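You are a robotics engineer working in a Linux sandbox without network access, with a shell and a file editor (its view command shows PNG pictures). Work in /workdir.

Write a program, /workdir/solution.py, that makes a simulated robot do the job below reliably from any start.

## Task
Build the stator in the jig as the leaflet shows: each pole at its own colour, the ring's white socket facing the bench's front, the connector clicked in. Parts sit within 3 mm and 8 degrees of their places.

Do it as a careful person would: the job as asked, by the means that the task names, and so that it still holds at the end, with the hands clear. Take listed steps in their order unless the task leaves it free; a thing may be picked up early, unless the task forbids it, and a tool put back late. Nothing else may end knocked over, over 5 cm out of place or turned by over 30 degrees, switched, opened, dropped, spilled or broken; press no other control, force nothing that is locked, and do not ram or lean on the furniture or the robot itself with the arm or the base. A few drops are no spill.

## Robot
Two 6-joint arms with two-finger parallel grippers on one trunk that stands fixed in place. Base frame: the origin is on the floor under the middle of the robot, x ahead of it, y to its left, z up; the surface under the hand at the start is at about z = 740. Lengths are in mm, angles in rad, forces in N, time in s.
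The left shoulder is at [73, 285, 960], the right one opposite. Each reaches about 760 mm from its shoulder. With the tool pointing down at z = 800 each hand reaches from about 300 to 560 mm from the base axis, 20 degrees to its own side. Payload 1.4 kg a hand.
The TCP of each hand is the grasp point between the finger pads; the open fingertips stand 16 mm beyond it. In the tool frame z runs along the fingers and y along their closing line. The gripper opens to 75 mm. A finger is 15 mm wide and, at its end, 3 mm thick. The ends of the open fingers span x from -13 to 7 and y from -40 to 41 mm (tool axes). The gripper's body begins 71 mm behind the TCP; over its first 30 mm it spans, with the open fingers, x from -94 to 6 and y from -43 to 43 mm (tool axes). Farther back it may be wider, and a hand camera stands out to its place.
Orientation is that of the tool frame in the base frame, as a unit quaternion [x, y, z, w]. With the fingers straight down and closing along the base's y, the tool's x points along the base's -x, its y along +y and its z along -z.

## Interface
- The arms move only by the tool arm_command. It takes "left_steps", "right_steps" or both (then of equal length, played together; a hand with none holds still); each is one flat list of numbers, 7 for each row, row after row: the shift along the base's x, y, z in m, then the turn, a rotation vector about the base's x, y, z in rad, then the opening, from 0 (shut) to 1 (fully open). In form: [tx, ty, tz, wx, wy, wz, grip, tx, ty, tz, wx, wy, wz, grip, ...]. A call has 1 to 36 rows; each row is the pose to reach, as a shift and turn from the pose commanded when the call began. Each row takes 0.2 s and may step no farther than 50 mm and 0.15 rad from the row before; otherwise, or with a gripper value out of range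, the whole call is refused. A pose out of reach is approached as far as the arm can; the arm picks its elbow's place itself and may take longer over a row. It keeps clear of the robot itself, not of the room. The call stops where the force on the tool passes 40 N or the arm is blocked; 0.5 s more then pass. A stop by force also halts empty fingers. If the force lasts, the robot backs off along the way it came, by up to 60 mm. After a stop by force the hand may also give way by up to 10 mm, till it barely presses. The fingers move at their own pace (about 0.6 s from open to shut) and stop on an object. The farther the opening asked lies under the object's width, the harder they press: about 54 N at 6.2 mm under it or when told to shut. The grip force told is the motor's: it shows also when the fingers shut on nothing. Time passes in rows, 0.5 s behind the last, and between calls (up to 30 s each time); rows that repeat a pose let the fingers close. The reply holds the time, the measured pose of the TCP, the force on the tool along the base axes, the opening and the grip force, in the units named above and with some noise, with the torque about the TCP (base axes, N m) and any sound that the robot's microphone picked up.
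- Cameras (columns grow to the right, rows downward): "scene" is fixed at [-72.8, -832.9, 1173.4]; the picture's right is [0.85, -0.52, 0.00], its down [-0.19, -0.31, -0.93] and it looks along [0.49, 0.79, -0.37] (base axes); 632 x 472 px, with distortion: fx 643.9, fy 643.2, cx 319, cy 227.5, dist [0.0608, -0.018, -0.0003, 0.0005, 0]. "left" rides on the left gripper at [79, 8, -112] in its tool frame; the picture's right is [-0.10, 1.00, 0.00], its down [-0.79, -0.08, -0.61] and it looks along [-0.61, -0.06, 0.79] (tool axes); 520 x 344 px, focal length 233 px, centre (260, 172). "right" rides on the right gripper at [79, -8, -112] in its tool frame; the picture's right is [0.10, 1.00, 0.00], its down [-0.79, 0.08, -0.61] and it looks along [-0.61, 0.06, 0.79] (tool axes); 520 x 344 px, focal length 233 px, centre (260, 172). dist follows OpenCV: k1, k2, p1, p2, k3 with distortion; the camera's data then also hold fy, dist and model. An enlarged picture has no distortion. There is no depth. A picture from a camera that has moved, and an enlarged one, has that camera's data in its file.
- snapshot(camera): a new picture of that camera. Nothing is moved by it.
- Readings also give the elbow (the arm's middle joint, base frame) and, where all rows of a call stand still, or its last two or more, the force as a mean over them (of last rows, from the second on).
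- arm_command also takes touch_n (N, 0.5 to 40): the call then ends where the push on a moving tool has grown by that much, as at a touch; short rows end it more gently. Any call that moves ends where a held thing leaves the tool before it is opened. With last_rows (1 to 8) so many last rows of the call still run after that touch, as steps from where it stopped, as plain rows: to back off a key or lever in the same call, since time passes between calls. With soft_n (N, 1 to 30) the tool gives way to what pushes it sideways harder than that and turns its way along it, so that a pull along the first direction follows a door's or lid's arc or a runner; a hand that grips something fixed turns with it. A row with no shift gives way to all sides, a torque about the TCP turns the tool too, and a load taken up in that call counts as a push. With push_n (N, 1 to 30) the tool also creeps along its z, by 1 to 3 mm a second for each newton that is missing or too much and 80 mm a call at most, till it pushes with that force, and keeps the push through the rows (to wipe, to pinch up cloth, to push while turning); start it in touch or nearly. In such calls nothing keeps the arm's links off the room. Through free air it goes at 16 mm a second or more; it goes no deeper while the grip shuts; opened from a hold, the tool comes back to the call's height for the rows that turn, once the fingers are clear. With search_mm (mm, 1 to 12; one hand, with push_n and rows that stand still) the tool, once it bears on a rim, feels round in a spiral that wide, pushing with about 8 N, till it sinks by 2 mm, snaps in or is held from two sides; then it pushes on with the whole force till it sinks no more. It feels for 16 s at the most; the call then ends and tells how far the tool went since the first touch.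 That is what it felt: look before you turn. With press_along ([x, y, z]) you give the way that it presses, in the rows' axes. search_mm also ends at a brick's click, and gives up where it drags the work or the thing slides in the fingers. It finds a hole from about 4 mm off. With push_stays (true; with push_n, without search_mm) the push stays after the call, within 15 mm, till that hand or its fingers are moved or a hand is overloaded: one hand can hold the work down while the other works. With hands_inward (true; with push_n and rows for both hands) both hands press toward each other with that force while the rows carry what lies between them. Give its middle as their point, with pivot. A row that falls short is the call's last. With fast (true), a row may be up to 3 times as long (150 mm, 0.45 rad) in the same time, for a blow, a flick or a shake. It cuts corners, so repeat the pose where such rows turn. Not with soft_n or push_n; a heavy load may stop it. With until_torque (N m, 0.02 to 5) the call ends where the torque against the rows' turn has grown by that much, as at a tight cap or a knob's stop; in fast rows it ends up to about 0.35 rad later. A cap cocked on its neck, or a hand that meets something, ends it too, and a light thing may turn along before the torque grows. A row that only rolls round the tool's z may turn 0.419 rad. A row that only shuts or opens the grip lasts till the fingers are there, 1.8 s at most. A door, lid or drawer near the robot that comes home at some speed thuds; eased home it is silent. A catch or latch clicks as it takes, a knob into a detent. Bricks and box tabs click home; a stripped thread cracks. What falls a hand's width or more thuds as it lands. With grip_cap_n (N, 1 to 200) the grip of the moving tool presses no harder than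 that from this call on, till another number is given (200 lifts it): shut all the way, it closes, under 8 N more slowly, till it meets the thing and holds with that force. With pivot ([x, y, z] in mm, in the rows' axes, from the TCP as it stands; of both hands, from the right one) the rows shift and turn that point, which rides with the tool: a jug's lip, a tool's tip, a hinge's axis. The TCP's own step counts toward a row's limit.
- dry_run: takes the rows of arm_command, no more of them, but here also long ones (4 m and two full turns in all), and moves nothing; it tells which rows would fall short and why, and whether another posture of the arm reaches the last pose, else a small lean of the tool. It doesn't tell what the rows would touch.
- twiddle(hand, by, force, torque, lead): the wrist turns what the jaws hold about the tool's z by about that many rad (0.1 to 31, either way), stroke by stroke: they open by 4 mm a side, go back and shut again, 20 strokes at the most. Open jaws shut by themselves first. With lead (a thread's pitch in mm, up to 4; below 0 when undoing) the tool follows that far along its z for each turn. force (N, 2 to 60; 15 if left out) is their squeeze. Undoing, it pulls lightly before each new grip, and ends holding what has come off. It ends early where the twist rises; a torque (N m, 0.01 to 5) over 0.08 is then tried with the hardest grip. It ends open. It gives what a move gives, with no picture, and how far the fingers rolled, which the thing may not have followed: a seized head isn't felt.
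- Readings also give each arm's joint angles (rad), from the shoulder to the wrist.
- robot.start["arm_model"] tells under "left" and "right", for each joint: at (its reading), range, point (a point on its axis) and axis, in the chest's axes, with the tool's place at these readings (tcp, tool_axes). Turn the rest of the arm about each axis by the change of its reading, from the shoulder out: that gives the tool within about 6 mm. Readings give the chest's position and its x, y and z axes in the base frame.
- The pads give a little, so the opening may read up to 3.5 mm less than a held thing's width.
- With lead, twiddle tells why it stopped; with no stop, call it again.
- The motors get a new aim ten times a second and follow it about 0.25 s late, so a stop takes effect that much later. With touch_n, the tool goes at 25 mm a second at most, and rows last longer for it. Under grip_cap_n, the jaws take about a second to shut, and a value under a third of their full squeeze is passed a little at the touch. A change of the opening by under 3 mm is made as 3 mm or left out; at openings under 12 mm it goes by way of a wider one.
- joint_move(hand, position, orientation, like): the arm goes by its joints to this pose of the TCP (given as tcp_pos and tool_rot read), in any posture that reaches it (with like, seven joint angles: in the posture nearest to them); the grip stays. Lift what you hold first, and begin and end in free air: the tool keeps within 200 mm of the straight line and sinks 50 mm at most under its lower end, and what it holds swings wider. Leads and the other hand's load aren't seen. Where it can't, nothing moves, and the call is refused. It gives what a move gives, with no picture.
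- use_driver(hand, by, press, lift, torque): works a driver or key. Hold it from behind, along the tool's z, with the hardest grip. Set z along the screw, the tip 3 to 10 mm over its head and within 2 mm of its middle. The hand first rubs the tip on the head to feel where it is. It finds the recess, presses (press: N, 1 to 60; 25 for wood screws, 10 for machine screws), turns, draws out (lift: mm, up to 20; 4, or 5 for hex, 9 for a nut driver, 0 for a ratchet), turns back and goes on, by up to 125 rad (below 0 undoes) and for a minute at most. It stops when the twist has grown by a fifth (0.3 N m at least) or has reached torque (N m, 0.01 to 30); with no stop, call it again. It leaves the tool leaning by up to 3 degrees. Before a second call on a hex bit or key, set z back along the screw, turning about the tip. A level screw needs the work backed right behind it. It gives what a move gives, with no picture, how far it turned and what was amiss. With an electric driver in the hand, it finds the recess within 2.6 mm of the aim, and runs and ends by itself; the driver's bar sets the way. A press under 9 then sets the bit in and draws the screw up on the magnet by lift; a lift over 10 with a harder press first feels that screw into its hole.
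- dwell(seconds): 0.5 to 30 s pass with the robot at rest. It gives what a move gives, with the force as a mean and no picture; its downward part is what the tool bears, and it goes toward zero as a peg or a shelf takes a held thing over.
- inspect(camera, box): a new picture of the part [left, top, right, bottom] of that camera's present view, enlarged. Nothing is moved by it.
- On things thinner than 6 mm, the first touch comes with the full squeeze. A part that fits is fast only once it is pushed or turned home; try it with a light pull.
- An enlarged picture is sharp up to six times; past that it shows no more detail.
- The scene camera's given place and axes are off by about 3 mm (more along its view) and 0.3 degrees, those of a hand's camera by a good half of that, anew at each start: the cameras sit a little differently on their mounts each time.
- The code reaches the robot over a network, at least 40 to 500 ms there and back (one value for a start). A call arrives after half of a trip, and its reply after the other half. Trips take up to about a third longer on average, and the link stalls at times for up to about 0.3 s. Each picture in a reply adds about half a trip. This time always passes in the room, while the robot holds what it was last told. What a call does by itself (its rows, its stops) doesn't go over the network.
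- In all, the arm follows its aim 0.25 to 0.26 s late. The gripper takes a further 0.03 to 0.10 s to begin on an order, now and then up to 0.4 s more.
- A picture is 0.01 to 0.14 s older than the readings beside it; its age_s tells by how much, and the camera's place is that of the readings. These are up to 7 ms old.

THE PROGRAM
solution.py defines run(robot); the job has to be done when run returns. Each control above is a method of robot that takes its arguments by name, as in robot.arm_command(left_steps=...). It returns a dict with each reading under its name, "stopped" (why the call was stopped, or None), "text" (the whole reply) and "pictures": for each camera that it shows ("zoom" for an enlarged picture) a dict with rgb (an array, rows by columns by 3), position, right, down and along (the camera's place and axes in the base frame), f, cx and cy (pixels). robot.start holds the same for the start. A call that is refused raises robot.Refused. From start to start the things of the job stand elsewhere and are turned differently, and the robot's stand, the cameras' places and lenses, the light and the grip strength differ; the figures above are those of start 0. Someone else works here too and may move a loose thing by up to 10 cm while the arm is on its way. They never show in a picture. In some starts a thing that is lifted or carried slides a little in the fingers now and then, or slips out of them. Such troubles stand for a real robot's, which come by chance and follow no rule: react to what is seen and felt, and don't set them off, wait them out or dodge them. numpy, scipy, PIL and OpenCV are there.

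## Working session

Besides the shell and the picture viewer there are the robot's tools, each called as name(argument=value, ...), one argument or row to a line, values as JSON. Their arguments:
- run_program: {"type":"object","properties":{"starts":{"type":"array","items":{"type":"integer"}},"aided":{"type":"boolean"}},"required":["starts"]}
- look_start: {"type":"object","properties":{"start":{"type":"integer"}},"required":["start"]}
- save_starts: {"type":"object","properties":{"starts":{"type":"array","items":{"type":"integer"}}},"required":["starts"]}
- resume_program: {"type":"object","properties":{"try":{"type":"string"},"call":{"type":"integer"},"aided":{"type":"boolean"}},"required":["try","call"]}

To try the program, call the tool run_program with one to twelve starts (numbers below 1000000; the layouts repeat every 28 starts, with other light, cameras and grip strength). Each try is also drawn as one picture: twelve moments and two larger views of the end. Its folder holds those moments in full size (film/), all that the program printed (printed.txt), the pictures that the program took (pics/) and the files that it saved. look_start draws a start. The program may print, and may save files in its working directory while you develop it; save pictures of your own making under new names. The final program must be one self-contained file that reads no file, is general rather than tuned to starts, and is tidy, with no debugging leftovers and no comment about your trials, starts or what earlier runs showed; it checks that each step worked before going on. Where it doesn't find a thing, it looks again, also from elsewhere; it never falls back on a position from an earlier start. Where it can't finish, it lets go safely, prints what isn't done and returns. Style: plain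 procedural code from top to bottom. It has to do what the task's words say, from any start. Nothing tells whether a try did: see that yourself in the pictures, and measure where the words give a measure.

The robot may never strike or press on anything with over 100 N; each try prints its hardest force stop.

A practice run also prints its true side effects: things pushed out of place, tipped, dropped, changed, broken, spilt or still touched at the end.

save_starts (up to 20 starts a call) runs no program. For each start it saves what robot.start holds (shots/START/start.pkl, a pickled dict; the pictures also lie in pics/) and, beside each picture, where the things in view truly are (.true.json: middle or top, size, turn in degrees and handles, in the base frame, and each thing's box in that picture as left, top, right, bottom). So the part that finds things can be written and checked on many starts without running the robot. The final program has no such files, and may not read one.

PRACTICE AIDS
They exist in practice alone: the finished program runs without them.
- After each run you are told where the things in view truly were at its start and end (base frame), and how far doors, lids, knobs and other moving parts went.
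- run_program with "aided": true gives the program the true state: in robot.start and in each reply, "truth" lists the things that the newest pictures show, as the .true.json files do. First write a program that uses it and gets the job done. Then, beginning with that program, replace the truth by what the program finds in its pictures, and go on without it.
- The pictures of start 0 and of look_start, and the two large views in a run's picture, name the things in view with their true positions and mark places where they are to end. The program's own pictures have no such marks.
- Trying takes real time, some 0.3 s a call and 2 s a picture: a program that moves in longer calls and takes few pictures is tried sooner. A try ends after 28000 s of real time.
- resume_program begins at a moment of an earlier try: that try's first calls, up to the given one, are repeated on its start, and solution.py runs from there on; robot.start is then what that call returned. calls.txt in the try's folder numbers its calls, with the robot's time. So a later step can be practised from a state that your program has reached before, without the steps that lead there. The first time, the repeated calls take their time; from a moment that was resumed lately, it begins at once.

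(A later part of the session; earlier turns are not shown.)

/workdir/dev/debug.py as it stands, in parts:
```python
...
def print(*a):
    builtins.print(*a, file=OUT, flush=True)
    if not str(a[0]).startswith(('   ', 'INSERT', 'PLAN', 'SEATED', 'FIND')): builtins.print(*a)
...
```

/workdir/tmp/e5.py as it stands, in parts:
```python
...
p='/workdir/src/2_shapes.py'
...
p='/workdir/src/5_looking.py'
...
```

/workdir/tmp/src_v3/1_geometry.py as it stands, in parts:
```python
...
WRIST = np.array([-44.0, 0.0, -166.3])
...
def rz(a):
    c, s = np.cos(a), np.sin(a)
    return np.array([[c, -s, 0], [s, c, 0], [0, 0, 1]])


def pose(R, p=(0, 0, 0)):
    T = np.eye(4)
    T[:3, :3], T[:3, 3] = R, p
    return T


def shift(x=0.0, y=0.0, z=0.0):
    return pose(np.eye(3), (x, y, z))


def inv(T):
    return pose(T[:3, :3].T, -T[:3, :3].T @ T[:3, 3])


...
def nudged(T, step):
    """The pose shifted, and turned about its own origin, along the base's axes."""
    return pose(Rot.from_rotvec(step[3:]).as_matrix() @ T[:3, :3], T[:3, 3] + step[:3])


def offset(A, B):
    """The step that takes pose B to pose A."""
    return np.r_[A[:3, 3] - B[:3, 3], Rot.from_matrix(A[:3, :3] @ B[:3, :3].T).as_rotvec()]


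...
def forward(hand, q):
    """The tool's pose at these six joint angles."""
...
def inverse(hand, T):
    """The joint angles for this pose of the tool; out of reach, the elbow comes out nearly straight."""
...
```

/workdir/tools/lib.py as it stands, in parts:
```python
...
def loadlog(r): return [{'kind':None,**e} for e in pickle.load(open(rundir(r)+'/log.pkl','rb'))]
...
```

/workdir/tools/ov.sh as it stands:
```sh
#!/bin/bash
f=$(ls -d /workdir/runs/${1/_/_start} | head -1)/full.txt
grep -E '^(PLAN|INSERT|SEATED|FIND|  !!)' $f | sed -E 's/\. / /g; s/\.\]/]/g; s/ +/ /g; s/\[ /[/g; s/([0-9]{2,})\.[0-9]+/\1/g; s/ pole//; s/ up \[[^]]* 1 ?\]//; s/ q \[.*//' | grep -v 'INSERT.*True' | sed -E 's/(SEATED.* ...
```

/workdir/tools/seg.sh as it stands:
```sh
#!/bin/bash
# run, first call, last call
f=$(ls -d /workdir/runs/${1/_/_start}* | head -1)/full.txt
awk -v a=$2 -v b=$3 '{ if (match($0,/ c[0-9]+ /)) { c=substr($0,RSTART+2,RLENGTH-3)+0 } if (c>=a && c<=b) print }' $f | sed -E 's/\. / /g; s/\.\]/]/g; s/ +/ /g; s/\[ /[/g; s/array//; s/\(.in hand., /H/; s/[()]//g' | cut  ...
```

run_program(
  starts=[29,2,4,7,12,13,3,5],
)

```text
start 29: the program ran to its end; ended at 1430 s after 957 calls; force stops 0; side effects: none; picture: runs/024_start29/film.png
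truly, at the start (base frame, mm): red wound pole middle [357.0, -49.0, 753.0], turned 161.0 degrees; yellow wound pole middle [543.0, -77.0, 753.0], turned -169.0 degrees; blue wound pole middle [446.0, -4.0, 753.0], turned -154.0 degrees; red wound pole middle [418.0, -55.0, 753.0], turned 145.0 degrees; yellow wound pole middle [514.0, 68.0, 753.0], turned -38.0 degrees; blue wound pole middle [467.0, -44.0, 753.0], turned -142.0 degrees; red wound pole middle [406.0, 140.0, 753.0], turned 0.0 degrees; yellow wound pole middle [410.0, 65.0, 753.0], turned -172.0 degrees; blue wound pole middle [347.0, 75.0, 753.0], turned -131.0 degrees; stator shell middle [543.0, -214.0, 751.0], turned -130.0 degrees; bus ring middle [340.0, -355.0, 749.0], turned 70.0 degrees; rotor can middle [419.0, -236.0, 759.0], turned 18.0 degrees; phase connector middle [414.0, -325.0, 744.0], turned 75.0 degrees
truly, at the end (base frame, mm): stator shell middle [447.0, -140.0, 773.0], turned -133.0 degrees; bus ring middle [447.0, -140.0, 789.0], turned -99.0 degrees; rotor can middle [446.0, -140.0, 785.0], turned 104.0 degrees; phase connector middle [425.0, -138.0, 808.0], turned 80.0 degrees
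Not finished: not found: connector. Not fitted: connector.
wall 1798 cpu 344 calls 957

start 2: the program ran to its end; ended at 991 s after 724 calls; force stops 0; side effects: none; picture: runs/024_start2/film.png
truly, at the start (base frame, mm): red wound pole middle [475.0, 20.0, 753.0], turned 86.0 degrees; yellow wound pole middle [393.0, 113.0, 753.0], turned -108.0 degrees; blue wound pole middle [499.0, 99.0, 753.0], turned 165.0 degrees; red wound pole middle [549.0, 96.0, 753.0], turned 137.0 degrees; yellow wound pole middle [494.0, 163.0, 753.0], turned -173.0 degrees; blue wound pole middle [335.0, 58.0, 753.0], turned -159.0 degrees; red wound pole middle [556.0, 196.0, 753.0], turned 87.0 degrees; yellow wound pole middle [428.0, 125.0, 753.0], turned 177.0 degrees; blue wound pole middle [485.0, 252.0, 753.0], turned -71.0 degrees; stator shell middle [402.0, -114.0, 751.0], turned -49.0 degrees; bus ring middle [386.0, -218.0, 749.0], turned -42.0 degrees; rotor can middle [379.0, -32.0, 759.0], turned 131.0 degrees; phase connector middle [610.0, -219.0, 744.0], turned 178.0 degrees
truly, at the end (base frame, mm): red wound pole middle [475.0, -40.0, 767.0], turned -180.0 degrees; yellow wound pole middle [479.0, -53.0, 767.0], turned -141.0 degrees; blue wound pole middle [514.0, -33.0, 767.0], turned 21.0 degrees; red wound pole middle [505.0, -58.0, 767.0], turned -59.0 degrees; yellow wound pole middle [514.0, -47.0, 767.0], turned -20.0 degrees; blue wound pole middle [479.0, -27.0, 767.0], turned 141.0 degrees; red wound pole middle [505.0, -23.0, 767.0], turned 59.0 degrees; yellow wound pole middle [491.0, -20.0, 767.0], turned 98.0 degrees; blue wound pole middle [491.0, -60.0, 767.0], turned -99.0 degrees; stator shell middle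 [495.0, -40.0, 773.0], turned -51.0 degrees; bus ring middle [496.0, -40.0, 789.0], turned -90.0 degrees; rotor can middle [495.0, -40.0, 785.0], turned 131.0 degrees; phase connector middle [474.0, -40.0, 803.0], turned 91.0 degrees
  !! call 711 ['heard: snap']
The stator is built.
wall 1266 cpu 126 calls 724

start 4: the program ran to its end; ended at 874 s after 684 calls; force stops 0; side effects: none; picture: runs/024_start4/film.png
truly, at the start (base frame, mm): red wound pole middle [284.0, 112.0, 753.0], turned 140.0 degrees; yellow wound pole middle [442.0, 96.0, 753.0], turned -148.0 degrees; blue wound pole middle [517.0, 138.0, 753.0], turned 175.0 degrees; red wound pole middle [481.0, 99.0, 753.0], turned 109.0 degrees; yellow wound pole middle [574.0, 124.0, 753.0], turned 160.0 degrees; blue wound pole middle [426.0, 147.0, 753.0], turned -141.0 degrees; red wound pole middle [479.0, 148.0, 753.0], turned 119.0 degrees; yellow wound pole middle [345.0, 131.0, 753.0], turned -160.0 degrees; blue wound pole middle [385.0, 160.0, 753.0], turned -131.0 degrees; stator shell middle [327.0, -122.0, 751.0], turned -51.0 degrees; bus ring middle [406.0, -275.0, 749.0], turned -92.0 degrees; rotor can middle [545.0, 26.0, 759.0], turned -109.0 degrees; phase connector middle [495.0, -225.0, 754.0], turned -90.0 degrees
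truly, at the end (base frame, mm): yellow wound pole middle [441.0, 30.0, 767.0], turned 100.0 degrees; stator shell middle [444.0, 10.0, 773.0], turned 104.0 degrees; bus ring middle [443.0, 10.0, 789.0], turned -90.0 degrees; rotor can middle [444.0, 10.0, 785.0], turned -111.0 degrees; phase connector middle [422.0, 10.0, 803.0], turned -88.0 degrees
  !! call 233 ['stopped in row 8 (left hand): the held thing left the tool; the commanded pose is now the measured one']
  !! call 671 ['heard: snap']
The stator is built.
wall 1120 cpu 122 calls 684

start 7: the program ran to its end; ended at 1128 s after 787 calls; force stops 0; side effects: none; picture: runs/024_start7/film.png
truly, at the start (base frame, mm): red wound pole middle [444.0, 69.0, 753.0], turned -177.0 degrees; yellow wound pole middle [396.0, 64.0, 753.0], turned 102.0 degrees; blue wound pole middle [632.0, 139.0, 753.0], turned 171.0 degrees; red wound pole middle [583.0, 85.0, 753.0], turned 163.0 degrees; yellow wound pole middle [474.0, 140.0, 753.0], turned 110.0 degrees; blue wound pole middle [444.0, 181.0, 753.0], turned 127.0 degrees; red wound pole middle [567.0, 185.0, 753.0], turned 41.0 degrees; yellow wound pole middle [513.0, 184.0, 753.0], turned 177.0 degrees; blue wound pole middle [565.0, 281.0, 753.0], turned -174.0 degrees; stator shell middle [528.0, -129.0, 751.0], turned 26.0 degrees; bus ring middle [427.0, -273.0, 749.0], turned -74.0 degrees; rotor can middle [578.0, 21.0, 759.0], turned -178.0 degrees; phase connector middle [545.0, -225.0, 754.0], turned -90.0 degrees
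truly, at the end (base frame, mm): yellow wound pole middle [479.0, -3.0, 767.0], turned -140.0 degrees; stator shell middle [494.0, 9.0, 773.0], turned 53.0 degrees; bus ring middle [494.0, 10.0, 789.0], turned -90.0 degrees; rotor can middle [494.0, 10.0, 785.0], turned 170.0 degrees; phase connector middle [472.0, 10.0, 803.0], turned -93.0 degrees
  !! call 774 ['heard: snap']
The stator is built.
wall 1343 cpu 154 calls 787

start 12: the program ran to its end; ended at 1126 s after 853 calls; force stops 0; side effects: none; picture: runs/024_start12/film.png
truly, at the start (base frame, mm): red wound pole middle [399.0, 80.0, 753.0], turned 34.0 degrees; yellow wound pole middle [553.0, 35.0, 753.0], turned -177.0 degrees; blue wound pole middle [503.0, 70.0, 753.0], turned -161.0 degrees; red wound pole middle [502.0, 150.0, 753.0], turned -141.0 degrees; yellow wound pole middle [585.0, 119.0, 753.0], turned -155.0 degrees; blue wound pole middle [414.0, 36.0, 753.0], turned -160.0 degrees; red wound pole middle [622.0, 85.0, 753.0], turned -101.0 degrees; yellow wound pole middle [389.0, 199.0, 753.0], turned -149.0 degrees; blue wound pole middle [486.0, 224.0, 753.0], turned -132.0 degrees; stator shell middle [233.0, -200.0, 751.0], turned 4.0 degrees; bus ring middle [408.0, -227.0, 749.0], turned -61.0 degrees; rotor can middle [541.0, -111.0, 759.0], turned -80.0 degrees; phase connector middle [529.0, -299.0, 747.0], turned -116.0 degrees
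truly, at the end (base frame, mm): yellow wound pole middle [491.0, -21.0, 767.0], turned 99.0 degrees; stator shell middle [494.0, -41.0, 773.0], turned -114.0 degrees; bus ring middle [494.0, -41.0, 789.0], turned -91.0 degrees; rotor can middle [494.0, -41.0, 785.0], turned -79.0 degrees; phase connector middle [472.0, -41.0, 803.0], turned 92.0 degrees
  !! call 832 ['heard: snap']
The stator is built.
wall 1338 cpu 146 calls 853

start 13: the program ran to its end; ended at 877 s after 708 calls; force stops 0; side effects: none; picture: runs/024_start13/film.png
truly, at the start (base frame, mm): red wound pole middle [403.0, 4.0, 753.0], turned 176.0 degrees; yellow wound pole middle [624.0, 27.0, 753.0], turned -63.0 degrees; blue wound pole middle [520.0, 60.0, 753.0], turned -158.0 degrees; red wound pole middle [595.0, 101.0, 753.0], turned -167.0 degrees; yellow wound pole middle [490.0, 154.0, 753.0], turned -162.0 degrees; blue wound pole middle [528.0, 123.0, 753.0], turned -49.0 degrees; red wound pole middle [484.0, 253.0, 753.0], turned -176.0 degrees; yellow wound pole middle [351.0, 130.0, 753.0], turned 122.0 degrees; blue wound pole middle [497.0, 211.0, 753.0], turned -179.0 degrees; stator shell middle [490.0, -158.0, 751.0], turned -19.0 degrees; bus ring middle [421.0, -253.0, 749.0], turned -26.0 degrees; rotor can middle [314.0, -75.0, 759.0], turned 58.0 degrees; phase connector middle [532.0, -308.0, 744.0], turned -97.0 degrees
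truly, at the end (base frame, mm): red wound pole middle [474.0, -41.0, 767.0], turned -180.0 degrees; yellow wound pole middle [479.0, -53.0, 767.0], turned -140.0 degrees; blue wound pole middle [480.0, -28.0, 767.0], turned 140.0 degrees; yellow wound pole middle [491.0, -21.0, 767.0], turned 99.0 degrees; stator shell middle [494.0, -41.0, 773.0], turned -15.0 degrees; bus ring middle [495.0, -41.0, 789.0], turned -90.0 degrees; rotor can middle [495.0, -41.0, 785.0], turned 41.0 degrees; phase connector middle [473.0, -41.0, 803.0], turned 89.0 degrees
  !! call 689 ['heard: snap']
Not finished: out of place at the last look: connector. Not fitted: nothing.
wall 1093 cpu 139 calls 708

start 3: the program ran to its end; ended at 896 s after 688 calls; force stops 0; side effects: none; picture: runs/024_start3/film.png
truly, at the start (base frame, mm): red wound pole middle [312.0, -35.0, 753.0], turned -168.0 degrees; yellow wound pole middle [577.0, -49.0, 753.0], turned 26.0 degrees; blue wound pole middle [610.0, -12.0, 753.0], turned -161.0 degrees; red wound pole middle [558.0, 38.0, 753.0], turned -178.0 degrees; yellow wound pole middle [502.0, 5.0, 753.0], turned -27.0 degrees; blue wound pole middle [329.0, 62.0, 753.0], turned -99.0 degrees; red wound pole middle [622.0, 172.0, 753.0], turned 136.0 degrees; yellow wound pole middle [542.0, 144.0, 753.0], turned -144.0 degrees; blue wound pole middle [553.0, 94.0, 753.0], turned -70.0 degrees; stator shell middle [461.0, -172.0, 751.0], turned 152.0 degrees; bus ring middle [480.0, -329.0, 749.0], turned -60.0 degrees; rotor can middle [368.0, -223.0, 759.0], turned 14.0 degrees
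truly, at the end (base frame, mm): yellow wound pole middle [479.0, -103.0, 767.0], turned -140.0 degrees; yellow wound pole middle [492.0, -70.0, 767.0], turned 99.0 degrees; stator shell middle [495.0, -91.0, 773.0], turned 4.0 degrees; bus ring middle [495.0, -91.0, 789.0], turned -89.0 degrees; rotor can middle [496.0, -91.0, 785.0], turned -40.0 degrees; phase connector middle [474.0, -91.0, 803.0], turned -90.0 degrees
  !! call 668 ['heard: snap']
Not finished: out of place at the last look: ring. Not fitted: nothing.
wall 1114 cpu 123 calls 688

start 5: the program ran to its end; ended at 535 s after 325 calls; force stops 0; side effects: none; picture: runs/024_start5/film.png
truly, at the start (base frame, mm): red wound pole middle [354.0, -11.0, 753.0], turned 143.0 degrees; yellow wound pole middle [345.0, 38.0, 753.0], turned 57.0 degrees; blue wound pole middle [489.0, -3.0, 753.0], turned -157.0 degrees; red wound pole middle [448.0, 96.0, 753.0], turned 161.0 degrees; yellow wound pole middle [544.0, -18.0, 753.0], turned -171.0 degrees; blue wound pole middle [318.0, 99.0, 753.0], turned -132.0 degrees; red wound pole middle [429.0, 14.0, 753.0], turned 39.0 degrees; yellow wound pole middle [507.0, 90.0, 753.0], turned 29.0 degrees; blue wound pole middle [387.0, 65.0, 753.0], turned -137.0 degrees; stator shell middle [524.0, -440.0, 751.0], turned -8.0 degrees; bus ring middle [285.0, -317.0, 749.0], turned -55.0 degrees; rotor can middle [362.0, -78.0, 759.0], turned -172.0 degrees; phase connector middle [408.0, -292.0, 744.0], turned 15.0 degrees; nine-pole stator leaflet middle [711.0, -175.0, 873.0], turned -87.0 degrees
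truly, at the end (base frame, mm): red wound pole middle [355.0, -10.0, 753.0], turned 143.0 degrees; yellow wound pole middle [345.0, 38.0, 753.0], turned 57.0 degrees; blue wound pole middle [489.0, -3.0, 753.0], turned -157.0 degrees; red wound pole middle [424.0, -90.0, 767.0], turned -180.0 degrees; yellow wound pole middle [544.0, -18.0, 753.0], turned -171.0 degrees; blue wound pole middle [318.0, 99.0, 753.0], turned -132.0 degrees; red wound pole middle [373.0, -9.0, 753.0], turned -4.0 degrees; yellow wound pole middle [507.0, 90.0, 753.0], turned 29.0 degrees; blue wound pole middle [387.0, 65.0, 753.0], turned -137.0 degrees; stator shell middle [524.0, -440.0, 751.0], turned -8.0 degrees; bus ring middle [285.0, -317.0, 749.0], turned -55.0 degrees; rotor can middle [362.0, -78.0, 759.0], turned -172.0 degrees; phase connector middle [408.0, -292.0, 744.0], turned 15.0 degrees
Not finished: the red pole could not be fitted. Not fitted: red pole, yellow pole, blue pole, shell, ring, can, connector.
wall 700 cpu 192 calls 325
```

```bash
cd /workdir; tools/ov.sh 024_5 130; echo; tools/ov.sh 024_29 140 | grep -A30 -m1 'PLAN.*connector'
```

```text
FIND c31 survey
FIND c62 surveyed [('jig', 442, -96, 758), ('red', 420, 6, 753), ('red', 433, 89, 752), ('yel', 536, -18, 752), ('yel', 492, 87, 7
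PLAN c62 red [432 89 752] right seat [422 -97 754 ] effort 2.3 z [0.11 0.41 -0.91] [-0.03 0.42 -0.91]
SEATED c106 red True -0.51
PLAN c106 red [431 22 749] right bench* [370 -22 740] effort 4.28 z [0.12 0.23 -0.97] [0.24 0.09 -0.97]
PLAN c122 red [368 -21 753] right seat [453 -112 754 ] effort 0.6 z [-0 0.17 -0.98] [0.14 0.1 -0.98]
SEATED c164 red True -0.23
PLAN c164 red [419 5.74 753] right seat [451 -77 754 ] effort 3.0 z [0.12 -0.13 -0.98] [0.16 -0.08 -0.98]
SEATED c172 red True -0.89
FIND c172 again red [419 5.74 753]
FIND c176 found [348 -21 747] [0.02 -0 1 ]
FIND c176 survey
FIND c216 surveyed [('jig', 442, -96, 758), ('red', 422, -98, 766), ('yel', 328, 44, 750), ('yel', 486, 106, 750), ('blu', 368, 73
PLAN c216 red [347 -22 752] left seat [453 -112 754 ] effort inf z [0.41 0.64 -0.64] [-0.64 -0.43 -0.64]
SEATED c221 red True -0.68
FIND c221 again red [347 -22 752]
FIND c253 survey
FIND c275 surveyed [('jig', 442, -96, 758), ('red', 422, -98, 766), ('yel', 328, 44, 750), ('yel', 486, 106, 750), ('blu', 368, 73
FIND c275 found [347 -21 753 ] [-0 0 1]
PLAN c275 red [365 -20 753] left seat [453 -112 754 ] effort inf z [-0 -0.77 -0.64] [-0.64 -0.43 -0.64]
SEATED c280 red True -0.83
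FIND c280 again red [365 -20 753]
FIND c284 found [365 -20 754] [-0 0.01 1 ]
FIND c284 survey
FIND c324 surveyed [('jig', 442, -96, 758), ('red', 422, -98, 766), ('yel', 331, 42, 751), ('yel', 488, 105, 751), ('blu', 371, 71
PLAN c324 red [347 -22 752] left seat [453 -112 754 ] effort inf z [0.41 0.64 -0.64] [-0.64 -0.43 -0.64]

PLAN c560 connector [403 -333 744] up [1 0 -0] right seat [413 -150 792] effort 7.57 z [-0.25 0.07 -0.97] [0.97 -0.02 -0.26]
SEATED c690 connector False released at [1.95 -4.91 1.94 -0.04 -0.61 -13] now [0 0 0 0 0 0]
SEATED c694 connector False released at [0 0 0 0 0 0] now [0 0 0 0 0 0]
FIND c694 again connector [413 -150 802]
FIND c698 found [345 -148 744] [1 -0 0]
PLAN c698 connector [345 -148 744] up [1 -0 0] right bench* [323 -140 744 ] effort 7.62 z [0 0 -1] [-0 0 -1]
PLAN c717 connector [317 -132 742] up [1 -0.01 -0 ] right seat [413 -144 793] effort 7.19 z [0.29 -0.5 -0.82] [0.79 -0.22 -0.57]
SEATED c793 connector False released at [-5.4 1.68 0.65 2.77 -0.4 4.4 ] now [-5.07 1.47 -1.37 0.1 -0.1 4.46]
SEATED c797 connector False released at [-5.07 1.47 -1.37 0.1 -0.1 4.46] now [0 0 0 0 0 0]
FIND c797 again connector [413 -144 803]
FIND c835 found [428 -146 785] [0.14 0.35 0.93]
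FIND c835 survey
FIND c854 surveyed [('jig', 437, -150, 758), ('red', 448, -132, 767), ('red', 448, -168, 767), ('yel', 421, -163, 767), ('yel', 434, -129, 7
PLAN c854 connector [428 -146 785] up [0.14 0.35 0.93] left seat [419 -144 793] effort inf z [-0.58 -0.65 -0.49] [0.74 -0.21 -0.64]
FIND c854 again connector [428 -146 785]
FIND c895 survey
```

```bash
cd /workdir && tools/seg.sh 024_5 0 135 130 | grep -vE 'tap|  at|jig q' | grep -E 'red|move|PLAN|SEATED|jig' | head -70
```

```text
 move c5 t=5.1 left rows 10 to [219.8 433.91 1004.44] err [-4 -6 -3 2 -3 -5] [0.26 -0.47 1.87] gap 75.0
 move c9 t=9.4 right rows 13 to [218.71 -436.45 1004.74] err [0 -1 -8 4 12 -2] [-0.83 -2.07 2.17] gap 75.0
 move c13 t=14.9 right rows 19 to [429.82 -75.28 935.68] err [1 7 -10 11 -3 2] [-1.17 0.52 -0.45] gap 75.0
 #8 identify jig [444 -96 760] True [0.86]
 #9 identify red pole [420 6 764] True [0.99]
 #10 identify red pole [432 88 764] True [0.93]
 move c25 t=29.3 right rows 19 to [216.02 -445.12 1001.76] err [-2 -1 -8 -1 -2 -2] [1.34 -1.42 2.19] gap 75.0
 move c26 t=35.0 left rows 23 to [404.96 -51.92 930.8 ] err [-2 7 -7 0 -1 -1] [0.3 -1.29 -1.3 ] gap 75.0
 #19 identify jig [446 -74 760] True [0.88]
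 move c32 t=42.8 left rows 14 to [293.23 130.09 939.43] err [-1 -2 -3 -1 -2 2] [0.85 -0.38 1.11] gap 75.0
 #24 identify red pole [444 106 764] True [0.99]
 #25 identify red pole [428 24 764] True [0.94]
 move c40 t=58.6 left rows 8 to [391.33 131.76 937.26] err [0 1 4 2 -2 3] [-1 1.1 -1.06] gap 75.0
 #31 identify jig [450 -86 760] True [0.81]
 move c45 t=63.8 left rows 7 to [458.08 138.5 934.78] err [2 -0 7 11 4 1] [-3.72 1.91 -1.42] gap 75.0
 #35 identify jig [448 -112 760] True [0.82]
 move c49 t=67.7 left rows 5 to [520.29 141.79 924.55] err [-1 -1 6 2 1 -1] [-1.63 -0.07 -1.36] gap 75.0
 move c51 t=72.9 left rows 19 to [207.56 438.95 1000.87] err [-2 -1 -13 9 -2 2] [0.43 0.37 3.45] gap 75.0
 move c52 t=76.6 right rows 13 to [294.22 -239.17 938.34] err [2 2 -9 -5 -0 2] [3.41 1.33 1.2 ] gap 75.0
 move c54 t=79.6 right rows 8 to [389.41 -241.22 936.83] err [-0 -2 4 2 2 -3] [-1.38 -0.7 -0.31] gap 75.0
 #40 identify jig [426 -94 760] True [0.87]
 move c58 t=83.8 right rows 6 to [466.93 -241.18 934.2 ] err [3 -4 15 -1 -0 -1] [-3.29 0.78 -1.93] gap 75.0
 #43 identify jig [442 -104 760] True [0.84]
 move c61 t=87.5 right rows 6 to [539.22 -243.93 929.15] err [-1 1 4 -1 1 1] [-0.59 -0.5 -1.46] gap 75.0
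FIND c62 surveyed ['jig', 442, -96, 758, 'red', 420, 6, 753, 'red', 433, 89, 752, 'yel', 536, -18, 752, 'yel', 492, 87, 752, 'yel'
PLAN c62 red pole [432.94 89.17 752.19] up [0 -0.01 1 ] right seat [422.2 -97.36 754 ] effort 2.3 z [0.11 0.41 -0.91] [-0.03 0.42 
 move c63 t=92.6 right rows 17 to [431.82 84.51 806.77] err [0 -0 1 -2 1 4] [-0.05 0.07 -0.27] gap 28.6
 #45 red pole q=0.90 [26.94 11.86 3.72 0.72 -1.25 -0.38] 
 move c65 t=95.3 right rows 7 to [455.69 93.55 788.75] err [-0 -5 17 -3 -1 2] [-2.29 -2.16 -2.05] gap 28.6
 #46 red pole q=0.91 [-0.04 -1.18 -0.41 -0.31 0.01 0.05] 
 move c67 t=97.4 right rows 4 to [457.05 94.45 775.66] err [-0 4 -2 2 -3 2] [-0.9 -0.26 -1.76] gap 28.6
 #47 red pole q=0.91 [-0.01 0.12 0.07 -0.06 0.01 -0.05] 
 #48 red pole q=0.91 [-0.96 0.8 0.5 0.04 0 0.15] 
 #49 red pole q=0.91 [0.22 0.12 -0.13 0.05 -0.04 -0.03] 
 #50 red pole q=0.91 [0.03 -0.12 0.42 -0.05 0.02 0.02] 
 move c76 t=106.6 right rows 4 to [455.49 94.41 786.44] err [0 -1 12 -4 -0 0] [-1.72 -1.64 -2.97] gap 13.4
 #51 red pole q=0.86 [-0.01 -0.07 0.06 -0.2 -0.22 0.13] H[10.49, 0.19, 32.74]
 move c78 t=111.9 right rows 20 to [414.26 -102.3 822.98] err [1 3 4 -6 -0 -1] [-0.59 0.05 -2.11] gap 13.4
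 #52 red pole q=0.87 [0.12 -0.21 0.14 0.08 -0.38 -0.69] H[10.63, 0.08, 32.53]
 move c82 t=115.5 right rows 5 to [413.46 -104.9 822.93] err [-2 -0 8 0 6 -1] [-1.54 -2.82 -2.03] gap 13.4
 #55 red pole q=0.87 [-0.02 -0.05 0.02 -0.02 0.05 0.01] H[10.66, 0.11, 32.48]
 #57 red pole q=0.87 [0.01 -0.03 0.03 0.01 -0.02 0.02] H[10.68, 0.1 , 32.44]
 move c88 t=120.3 right rows 5 to [416.96 -102.31 800.67] err [-1 -1 2 -2 1 1] [-0.03 -0.43 -0.23] gap 13.2
 #59 red pole q=0.86 [-0.07 0.13 -0.09 -0.04 0.22 0.2 ] H[10.6 , 0.16, 32.58]
 #61 red pole q=0.85 [0.01 -0.14 0.08 -0.06 -0 0 ] H[10.69, 0.16, 32.45]
 #63 red pole q=0.85 [-0.06 0.02 -0.03 -0.09 0.23 0.32] H[10.69, 0.22, 32.48]
 #65 red pole q=0.84 [0.12 0.27 -0.18 -0.07 -0.15 -0.08] H[10.53, 0.08, 32.76]
 move c100 t=129.3 right rows 4 to [422.5 -101.92 787.22] err [0 -6 1 3 1 1] [0.02 0 2.12] gap 13.2
 #67 red pole q=0.89 [0.01 -0.3 0.29 0.29 -0.25 -0.58] H[10.67, 0.09, 32.36]
 move c104 t=133.4 right rows 6 to [420.15 -102.4 810.68] err [-0 -0 3 6 -0 0] [-2.06 -0.97 -0.62] gap 21.3
 #70 red pole q=0.91 [-0.62 -0.24 -0.23 0.09 0.09 0.15] 
SEATED c106 red pole True released at [0.45 -0.18 -0.51 -0.22 0.44 -0.55] now [0.63 0.2 -0.23 -0.1 -0.09 0.15]
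PLAN c106 red pole [431.77 22.28 749.38] up [0.02 0.02 1 ] right bench* [370 -22 740] effort 4.28 z [0.12 0.23 -0.97] [0.24 0.09 -
 move c107 t=147.2 right rows 11 to [431.44 18.99 805.06] err [1 -0 8 -3 1 -6] [-1.25 -1.02 -1.95] gap 31.2
 #71 red pole q=0.95 [-2.34 -20.46 5.5 -1.95 0.42 0.37] 
 move c109 t=149.8 right rows 6 to [430.7 0.58 788.61] err [1 9 -11 8 2 -1] [0.09 0.33 -1.3 ] gap 31.2
 #72 red pole q=0.82 [-1.53 0.86 -0.56 -0.01 0.26 -0.06] 
 move c111 t=151.9 right rows 4 to [429.27 1.08 775.27] err [1 2 -4 4 3 -1] [0.03 -0.03 -0.07] gap 31.2
 #73 red pole q=0.83 [-0.34 0.94 -0.22 -0.14 -0 0.06] 
 move c114 t=156.0 right rows 4 to [428.13 0.04 786.14] err [0 0 4 1 0 -2] [-1.13 -1.04 -1.13] gap 16.3
 #74 red pole q=0.85 [-0.6 0.22 0.29 0.73 1.73 0.38] H[6.53, 2.5 , 33.29]
 move c116 t=161.6 right rows 21 to [367.59 -24.71 789.44] err [-0 3 -3 7 -1 1] [-0.65 -0.61 -0.47] gap 16.3
 #75 red pole q=0.64 [0.11 0.01 -0.08 -0.07 -0.04 0.02] H[6.44, 2.47, 33.4 ]
 move c118 t=163.4 right rows 3 to [367.53 -24.32 781.84] err [-0 2 2 -2 -2 1] [-0.62 -0.16 -1.15] gap 16.3
 move c119 t=165.9 right rows 7 to [368.06 -24.28 774.05] err [-0 -11 -10 24 0 1] [-0.08 -0.13 6.06] gap 16.3
 move c121 t=169.4 right rows 6 to [366.18 -24.42 797.13] err [3 3 4 -1 -0 -0] [-1.94 -0.08 -1.91] gap 33.2
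 #76 red pole q=0.70 [-1.56 0.42 0.28 -1.34 0.95 0.14] 
PLAN c122 red pole [368.52 -21.46 753.32] up [-0.02 -0.03 1 ] right seat [453.52 -112.76 754 ] effort 0.6 z [-0 0.17 -0.98] [0.14 
 move c123 t=174.7 right rows 19 to [367.04 -25.38 806.84] err [2 -1 3 2 5 2] [-1.28 -0.91 -0.29] gap 28.2
 #77 red pole q=0.92 [3.08 3.17 1.22 1.41 -0.41 0.04] 
```

```bash
cd /workdir && tools/seg.sh 024_5 123 176 130 | grep -vE 'tap|jig q' | cut -c1-125
```

```text
 move c123 t=174.7 right rows 19 to [367.04 -25.38 806.84] err [2 -1 3 2 5 2] [-1.28 -0.91 -0.29] gap 28.2
 #77 red pole q=0.92 [3.08 3.17 1.22 1.41 -0.41 0.04] 
 move c125 t=177.0 right rows 5 to [371 -22.74 788.93] err [0 -1 5 -1 3 -2] [-0.57 -1.15 -0.42] gap 28.2
 #78 red pole q=0.81 [0.39 0.64 -0.25 -0.14 0.17 0.07] 
 move c127 t=179.1 right rows 4 to [371.35 -21.15 784.64] err [2 -21 1 17 4 1] [-0.71 -0.28 8.53] gap 28.2
 #79 red pole q=0.79 [-0.42 0.8 -0.33 -0 0.09 0.06] 
 move c129 t=181.2 right rows 4 to [371.26 -20.06 784.76] err [3 -21 -2 19 5 1] [-0.44 0 8.98] gap 28.2
 #80 red pole q=0.80 [-0.74 0.53 0.04 0.02 0.03 0.09] 
 move c131 t=183.3 right rows 4 to [371.26 -20.06 784.76] err [1 -20 -2 19 5 0] [0.28 -0.51 8.94] gap 28.2
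 #81 red pole q=0.78 [0.08 0.03 0.16 -0.02 -0.08 0.03] 
 move c133 t=185.3 right rows 4 to [371.84 -20.69 784.76] err [-2 -20 -3 20 4 0] [0.81 -1.19 8.77] gap 28.2
 #82 red pole q=0.78 [0.58 -0.7 0.02 0.01 0.03 -0.16] 
 move c135 t=187.4 right rows 4 to [371.58 -20.93 783.94] err [1 -18 -3 19 5 -0] [-0.03 -0.72 7.94] gap 28.2
 #83 red pole q=0.79 [-0.33 -0.37 -0.81 -0.12 0.1 0.04] 
 move c137 t=189.5 right rows 4 to [371.84 -20.68 784.16] err [1 -20 -3 18 4 1] [0.5 -0.17 8.96] gap 28.2
 #84 red pole q=0.81 [0.28 0.24 0.24 0.05 -0.03 0.01] 
 move c139 t=191.6 right rows 4 to [371.84 -20.68 784.16] err [1 -20 -2 18 5 1] [0.24 -0.38 8.72] gap 28.2
 #85 red pole q=0.81 [-0.13 -0.13 -0.07 -0.02 -0.03 -0.03] 
 move c141 t=193.7 right rows 4 to [371.84 -20.68 784.16] err [0 -19 -4 19 4 0] [0.38 -0.26 8.79] gap 28.2
 #86 red pole q=0.80 [-0.04 -0.09 0.01 0.01 0.04 0.03] 
 move c143 t=195.8 right rows 4 to [372.42 -21.32 784.16] err [-1 -19 -3 19 5 1] [0.97 -0.8 8.77] gap 28.2
 #87 red pole q=0.79 [0.51 -0.72 0.01 -0.02 0.02 -0.13] 
 move c145 t=197.9 right rows 4 to [372.99 -21.95 784.16] err [-1 -20 -3 18 5 1] [1.03 -0.72 8.76] gap 28.2
 #88 red pole q=0.79 [0.53 -0.67 -0.01 -0.01 -0.01 -0.11] 
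 move c147 t=200.0 right rows 4 to [372.99 -21.95 784.16] err [1 -19 -3 18 4 1] [0.51 -0.06 8.77] gap 28.2
 #89 red pole q=0.79 [-0.06 -0.1 -0 -0.01 0.01 0.01] 
 move c149 t=202.0 right rows 4 to [372.99 -21.95 784.16] err [1 -19 -4 18 4 1] [0.55 0.04 8.78] gap 28.2
 #90 red pole q=0.80 [-0.04 -0.1 -0.01 -0.02 -0.01 -0.01] 
 move c151 t=204.1 right rows 4 to [373.34 -21.62 784.15] err [1 -19 -4 16 4 1] [0.96 0.46 8.78] gap 28.2
 #91 red pole q=0.80 [0.37 0.34 -0.03 0.05 -0.08 -0 ] 
 move c153 t=206.2 right rows 4 to [373.34 -21.62 784.15] err [1 -19 -4 18 4 0] [0.64 0.15 8.81] gap 28.2
 #92 red pole q=0.80 [-0.07 -0.09 0.02 0 0.04 0.02] 
 move c155 t=208.3 right rows 4 to [373.34 -21.62 784.15] err [1 -19 -4 17 4 1] [0.68 0.23 8.78] gap 28.2
 #93 red pole q=0.80 [-0.04 -0.09 0.02 -0.02 -0.03 -0.03] 
 move c157 t=210.4 right rows 4 to [373.34 -21.62 784.15] err [1 -19 -4 17 4 0] [0.74 0.31 8.77] gap 28.2
 #94 red pole q=0.79 [-0.06 -0.07 -0.01 -0.01 0.02 -0.01] 
 move c159 t=212.7 right rows 5 to [372.25 -22.73 802.85] err [0 -0 6 -2 0 -2] [-1.1 -1.11 -1.3 ] gap 28.2
 #95 red pole q=0.88 [-0.49 -0.38 0.96 0.16 0.01 0.11] 
 move c161 t=217.4 right rows 17 to [457.43 -91.25 869.39] err [2 -7 13 -1 2 -4] [-1.91 -0.6 0.15] gap 74.8
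 #97 identify jig [440 -102 760] True [0.86]
 #98 red pole q=0.98 [-0.41 -0.24 -0.89 -0.15 0.02 -0.03] 
SEATED c164 red pole True released at [0.63 0.2 -0.23 -0.1 -0.09 0.15] now [0.42 0.21 -0.89 0.15 -0.03 -0.03]
PLAN c164 red pole [419.54 5.74 753.08] up [0 0 1] right seat [451.2 -77.94 754 ] effort 3.0 z [0.12 -0.13 -0.98] [0.16 -0.08
 move c165 t=233.6 right rows 17 to [417.6 7.16 805.19] err [-1 3 0 -2 -0 -5] [0.26 -0.64 -1.6 ] gap 29.9
 #99 red pole q=0.00 [0.39 -0.58 -2.98 0 0 -0.02] 
 move c167 t=235.9 right rows 5 to [418.21 6.42 827.58] err [-2 -7 4 -1 -0 0] [0.62 -0.75 2.38] gap 29.9
 #100 red pole q=0.00 [-0.06 0.75 -3.08 -0.01 -0 0.26] 
 move c169 t=240.6 right rows 17 to [451.58 -93.45 866.73] err [-1 10 -4 7 1 4] [-1.17 -1.15 -3.27] gap 75.0
 #102 identify jig [442 -96 760] True [0.88]
 #103 red pole q=0.98 [-0.57 -0.22 -0.68 -0.16 0.45 0.05] 
SEATED c172 red pole True released at [0.42 0.21 -0.89 0.15 -0.03 -0.03] now [0.59 0.18 -0.68 0.13 -0.46 0.05]
FIND c172 again red pole [419.54 5.74 753.08]
 move c173 t=244.7 right rows 7 to [388.51 -6.15 930.81] err [3 6 6 6 -0 -0] [-2.97 -0.94 -4.02] gap 75.0
 #105 identify jig [448 -94 760] True [0.85]
 #106 identify red pole [348 -22 764] True [0.73 0.34 0.29 0.27 0.28 0.29]
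FIND c176 found [348.92 -21.4 747.72] [0.02 -0 1 ]
FIND c176 survey
```

```bash
cd /workdir && cat > tmp/b1.py <<'E'
exec(open('/workdir/tools/lib.py').read())
import json
NAMES={'red wound pole':'red pole','yellow wound pole':'yellow pole','blue wound pole':'blue pole','stator shell':'shell','bus ring':'ring','rotor can':'can','phase connector':'connector'}
JIG={29:(446,-140),1:(446,-140),2:(495,-40),4:(444,10),7:(494,9.5),12:(494,-41),13:(494.5,-41),3:(495,-91),5:(444,-90)}
D={}
for d in sorted(glob.glob('/workdir/runs/024*'))+['/workdir/runs/023_start1']:
    r=d.split('/')[-1]; s=int(r.split('start')[1]); tr={}
    for f in glob.glob(f'/workdir/shots/{s%28}/pics/*.true.json'):
        j=json.load(open(f)); j=j if isinstance(j,list) else j.get('things',j)
        for t in j:
            if t['name'] in NAMES: tr.setdefault(NAMES[t['name']],set()).add(tuple(t['centre']))
    L=loadlog(r); seq=[]; moved_=[]
    for m in L:
        if m['kind']=='measure' and m['q']>0.6 and not m.get('held'):
            if m['what']=='jig' or 'place' in m or m['search']>=20:
                seq.append((m['what'],m['hand'],m['joints'],inv(m['tool'])@m['T'],'place' in m,m['n']))
    D[r]=(seq,{k:np.array(list(v)) for k,v in tr.items()},np.array(JIG[s]))
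pickle.dump(D,open('/workdir/tmp/bias.pkl','wb'))
E
python3 tmp/b1.py; cat > tmp/b2.py <<'E'
exec(open('/workdir/tools/lib.py').read())
D=pickle.load(open('/workdir/tmp/bias.pkl','rb'))
# true joint offsets from each jig sighting
for r in list(D)[:9]:
    seq,tr,J=D[r]
    for hand in ('left','right'):
        B=[];Q=[]
        for what,h,q,rider,ident,n in seq:
            if what=='jig' and h==hand:
                T=forward(h,q)@rider; yaw=np.round(np.arctan2(T[1,0],T[0,0])/(np.pi/2))*np.pi/2
                B.append(inverse(h,pose(rz(yaw),(*J,754))@inv(rider))-q); Q.append(ident)
        B=np.array(B)*1e3; Q=np.array(Q)
        print(r[9:],hand[0],'survey',np.rint(B[Q].mean(0)),np.rint(B[Q].std(0)),'work',*((np.rint(B[~Q].mean(0)),np.rint(B[~Q].std(0))) if (~Q).any() else ()))
E
python3 tmp/b2.py | sed -E 's/\. / /g; s/\.\]/]/g; s/ +/ /g'
```

```text
12 l survey [ -0 110 -173 147 -38 3] [ 7 18 37 23 4 9] work [ 5 69 -104 118 -40 11] [3 4 8 8 4 3]
12 r survey [-1 7 -5 5 5 21] [1 1 1 1 4 0] work [-6 1 5 4 5 14] [2 4 8 9 4 4]
13 l survey [ 3 37 -58 42 -1 -1] [ 2 11 24 14 1 3] work [ 5 24 -38 38 -1 1] [ 2 11 21 14 3 2]
13 r survey [ 5 -62 107 -91 6 79] [ 5 6 25 15 3 3] work [ 8 -50 91 -83 9 80] [ 3 11 23 13 2 2]
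2 l survey [ 1 -46 89 -73 27 8] [ 4 10 18 10 4 3] work [ 2 -39 76 -66 21 12] [1 4 8 6 3 1]
2 r survey [ 16 8 -11 -2 34 -7] [ 2 12 20 13 6 1] work [ 13 -1 2 -8 38 -12] [1 5 9 8 2 3]
29 l survey [ 2 27 -33 26 -16 -26] [ 3 9 20 13 2 5] work [ 5 15 -2 5 -13 -14] [1 2 3 3 1 1]
29 r survey [ 11 -51 83 -84 6 4] [ 3 11 27 17 2 3] work [ 17 -38 56 -69 11 7] [ 6 7 15 13 7 3]
3 l survey [-24 -51 92 -81 -47 -69] [ 4 17 31 15 4 2] work
3 r survey [ 3 53 -91 63 24 38] [ 2 18 39 22 2 2] work [ -1 17 -27 31 22 34] [ 3 5 10 7 5 3]
4 l survey [13 11 -6 9 21 -7] [ 2 6 10 6 2 2] work [16 -0 13 1 22 -2] [1 2 5 4 2 3]
4 r survey [-23 57 -77 73 -32 32] [ 1 9 21 16 4 2] work [-34 36 -46 68 -32 21] [ 2 6 11 7 3 2]
5 l survey [-11 -59 99 -88 17 2] [ 4 13 28 15 1 4] work
5 r survey [ 4 -40 70 -61 4 70] [ 4 11 28 16 4 4] work [ 3 -31 50 -51 8 69] [2 1 1 2 0 1]
7 l survey [ 1 35 -54 39 -3 33] [ 2 8 17 13 2 2] work [ 1 17 -23 23 -5 34] [ 2 6 10 8 3 2]
7 r survey [ 9 42 -67 49 21 -45] [ 4 17 35 24 4 4] work [ 2 33 -53 49 27 -54] [2 5 9 7 2 2]
1 l survey [ -1 30 -43 33 -15 -31] [ 1 7 13 10 2 3] work [ 6 19 -21 34 -11 -17] [1 2 4 3 3 1]
1 r survey [ 10 -52 84 -83 6 8] [ 1 9 21 13 2 1] work [ 6 -49 86 -96 3 3] [ 5 3 11 11 2 4]
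```

```bash
cd /workdir && cat > tmp/b3.py <<'E'
exec(open('/workdir/tools/lib.py').read())
from scipy.optimize import least_squares
D=pickle.load(open('/workdir/tmp/bias.pkl','rb'))
W=shift(*WRIST)
def model(h,q,p): return forward(h,q+p[:6])@W@nudged(np.eye(4),p[6:12])@inv(W)
S=np.array([.01]*6+[5]*3+[.06]*3)
ALL=[]
for r in D:
    seq,tr,J=D[r]
    for hand in ('left','right'):
        M=[(q,rider) for what,h,q,rider,ident,n in seq if what=='jig' and h==hand and (ident or n%5==0)]
        if len(M)<15: continue
        T=forward(hand,M[0][0])@M[0][1]; K=pose(rz(np.round(np.arctan2(T[1,0],T[0,0])/(np.pi/2))*np.pi/2),(*J,754))
        res=lambda p:np.array([offset(model(hand,q,p)@rider,K) for q,rider in M])
        s=least_squares(lambda p:np.r_[(res(p*S)/[2,2,2,.006,.006,.006]).ravel(),p],np.zeros(12)); p=s.x*S
        k=np.array([1e3]*6+[1]*3+[1e3]*3); ALL.append(p*k)
        print(r[9:],hand[0],len(M),np.rint(p*k),np.round(res(p).std(0)*[1,1,1,1e3,1e3,1e3],1))
print(np.mean(ALL,0).round(1),np.std(ALL,0).round(1))
E
python3 tmp/b3.py | sed -E 's/\. / /g; s/\.\]/]/g; s/ +/ /g'
```

```text
12 r 23 [-7 3 6 1 7 0 -1 0 -1 -3 1 14] [0.7 1.2 0.6 2.6 2.3 3.4]
13 r 22 [ 5 -19 28 -42 10 2 6 1 -2 -2 -9 77] [1.6 1.1 1.9 3.7 5.4 2.9]
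2 r 25 [ 8 2 2 -9 29 -0 -0 2 -1 6 0 -16] [0.5 1.2 0.7 3.1 2.1 2.5]
29 l 16 [ 7 16 4 15 9 -1 -2 -3 -4 -15 -23 -22] [0.9 1.2 1.2 2.2 2.8 2.1]
29 r 47 [ 12 -31 42 -58 5 0 2 1 0 3 -5 5] [1.2 1.7 1.9 3.5 2.9 2.2]
3 r 25 [ 0 13 -9 13 23 1 -2 1 -2 1 6 34] [0.5 0.9 0.5 1.8 1.6 2.2]
4 l 22 [15 8 9 -1 20 -0 -1 -0 -2 2 -1 -3] [0.5 1.5 0.9 2.4 2.2 2.6]
5 r 20 [ -2 -1 -5 -14 3 2 7 2 1 -2 -11 63] [1.5 0.7 1.7 3.1 3.7 1.5]
7 r 16 [ -6 18 -6 8 15 -2 -4 4 -3 6 7 -60] [1.1 2.1 1 3.7 4.1 2.5]
1 r 147 [ 10 -28 63 -90 6 0 -1 -3 -5 -6 3 5] [1.4 1 0.9 2.5 4.3 2 ]
[ 4.4 -1.9 13.5 -17.9 12.7 0.3 0.4 0.5 -1.8 -1.1 -3.2 9.6] [ 7.2 16.9 22.3 32.9 8.3 1.1 3.3 2.2 1.7 6 8.5 38.3]
```

```bash
cd /workdir && sed -i 's/^S=.*/S=np.array(eval(sys.argv[1]))/' tmp/b3.py && for s in "[.003]*6+[20]*3+[.06]*3" "[.1]*6+[1]*3+[.003]*3"; do python3 tmp/b3.py "$s" | sed -E 's/\. / /g; s/\.\]/]/g; s/ +/ /g'; done
```

```text
12 r 23 [-6 3 4 2 5 0 -1 0 -1 -2 1 14] [0.7 1.3 0.6 2.5 2.3 3.4]
13 r 22 [ 4 -6 -1 -16 5 0 8 2 -1 2 -18 79] [2.2 1.3 2.4 7.5 6.9 2.7]
2 r 25 [ 4 1 -0 -4 18 -0 -0 4 0 15 -1 -20] [0.7 1.1 0.8 5 4.4 2.8]
29 l 16 [ 4 8 5 5 3 -0 -2 -1 -1 -15 -6 -23] [1 1.8 1.7 2.4 3 2.7]
29 r 47 [ 12 -15 13 -34 4 0 4 1 -0 4 -12 5] [1.7 1.3 2.7 5.9 5.4 2.2]
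3 r 25 [-2 6 2 6 18 0 -3 2 -1 4 7 33] [0.7 1 0.5 2.7 2.9 2.1]
4 l 22 [11 6 6 3 14 -0 0 1 -1 5 -1 -8] [0.6 1.7 1 4 2.7 3 ]
5 r 20 [ -2 -3 -5 -6 2 0 6 2 2 -1 -16 65] [1.4 0.8 1.7 3.7 4.6 1.4]
7 r 16 [ -6 7 4 3 6 -0 -4 4 -1 15 11 -61] [0.9 2.2 1.3 4 6.3 2.5]
1 r 147 [ 10 -9 17 -55 6 0 0 -8 -2 -12 1 3] [2.2 1.4 1 4.4 4.8 4.1]
[ 2.8 -0 4.3 -9.6 8.1 0 0.9 0.6 -0.5 1.3 -3.5 8.6] [ 6.2 7.5 6.2 19.1 5.8 0.1 3.7 3.3 1.2 9.4 9.1 39.6]
12 r 23 [-7 0 7 1 6 14 -1 0 -1 -2 1 0] [0.7 1.2 0.6 2.6 2.3 3.4]
13 r 22 [ 5 -37 63 -67 9 79 3 1 -0 -2 -1 0] [1.7 1.5 1.8 2.3 3.8 2.9]
2 r 25 [ 11 0 3 -9 34 -14 -0 1 -0 2 0 -0] [0.5 1.2 0.7 3.4 2.1 2.4]
29 l 16 [ 5 32 -38 32 -10 -24 0 -0 -1 -2 -5 -0] [0.7 2.1 1.1 2.4 3.3 2.1]
29 r 47 [ 12 -35 50 -64 5 5 1 1 1 2 -2 0] [1.4 1.8 1.8 3.2 2.4 2.2]
3 r 25 [ 0 15 -18 21 23 35 -1 0 -1 0 4 0] [0.6 1 0.5 2.1 1.4 2.1]
4 l 22 [16 5 9 1 21 -3 -0 -0 -1 1 -1 -0] [0.6 1.5 0.9 2.4 2.1 2.5]
5 r 20 [ 3 -18 31 -41 3 69 3 -1 -0 -0 -2 0] [1.7 0.9 2 2.9 2.8 1.5]
7 r 16 [ -1 31 -44 39 22 -56 -1 1 -1 0 1 -0] [1.1 2.6 0.7 4.2 3.2 2.5]
1 r 147 [ 10 -35 76 -99 6 5 -1 -2 -4 -4 3 0] [1.4 1.1 1 2.1 4.2 1.9]
[ 5.4 -4.2 13.9 -18.4 12 11.1 0.2 0.2 -0.9 -0.4 -0.2 0 ] [ 6.5 24.9 38.9 44.2 12.1 39 1.4 0.9 1.2 2 2.5 0 ]
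```

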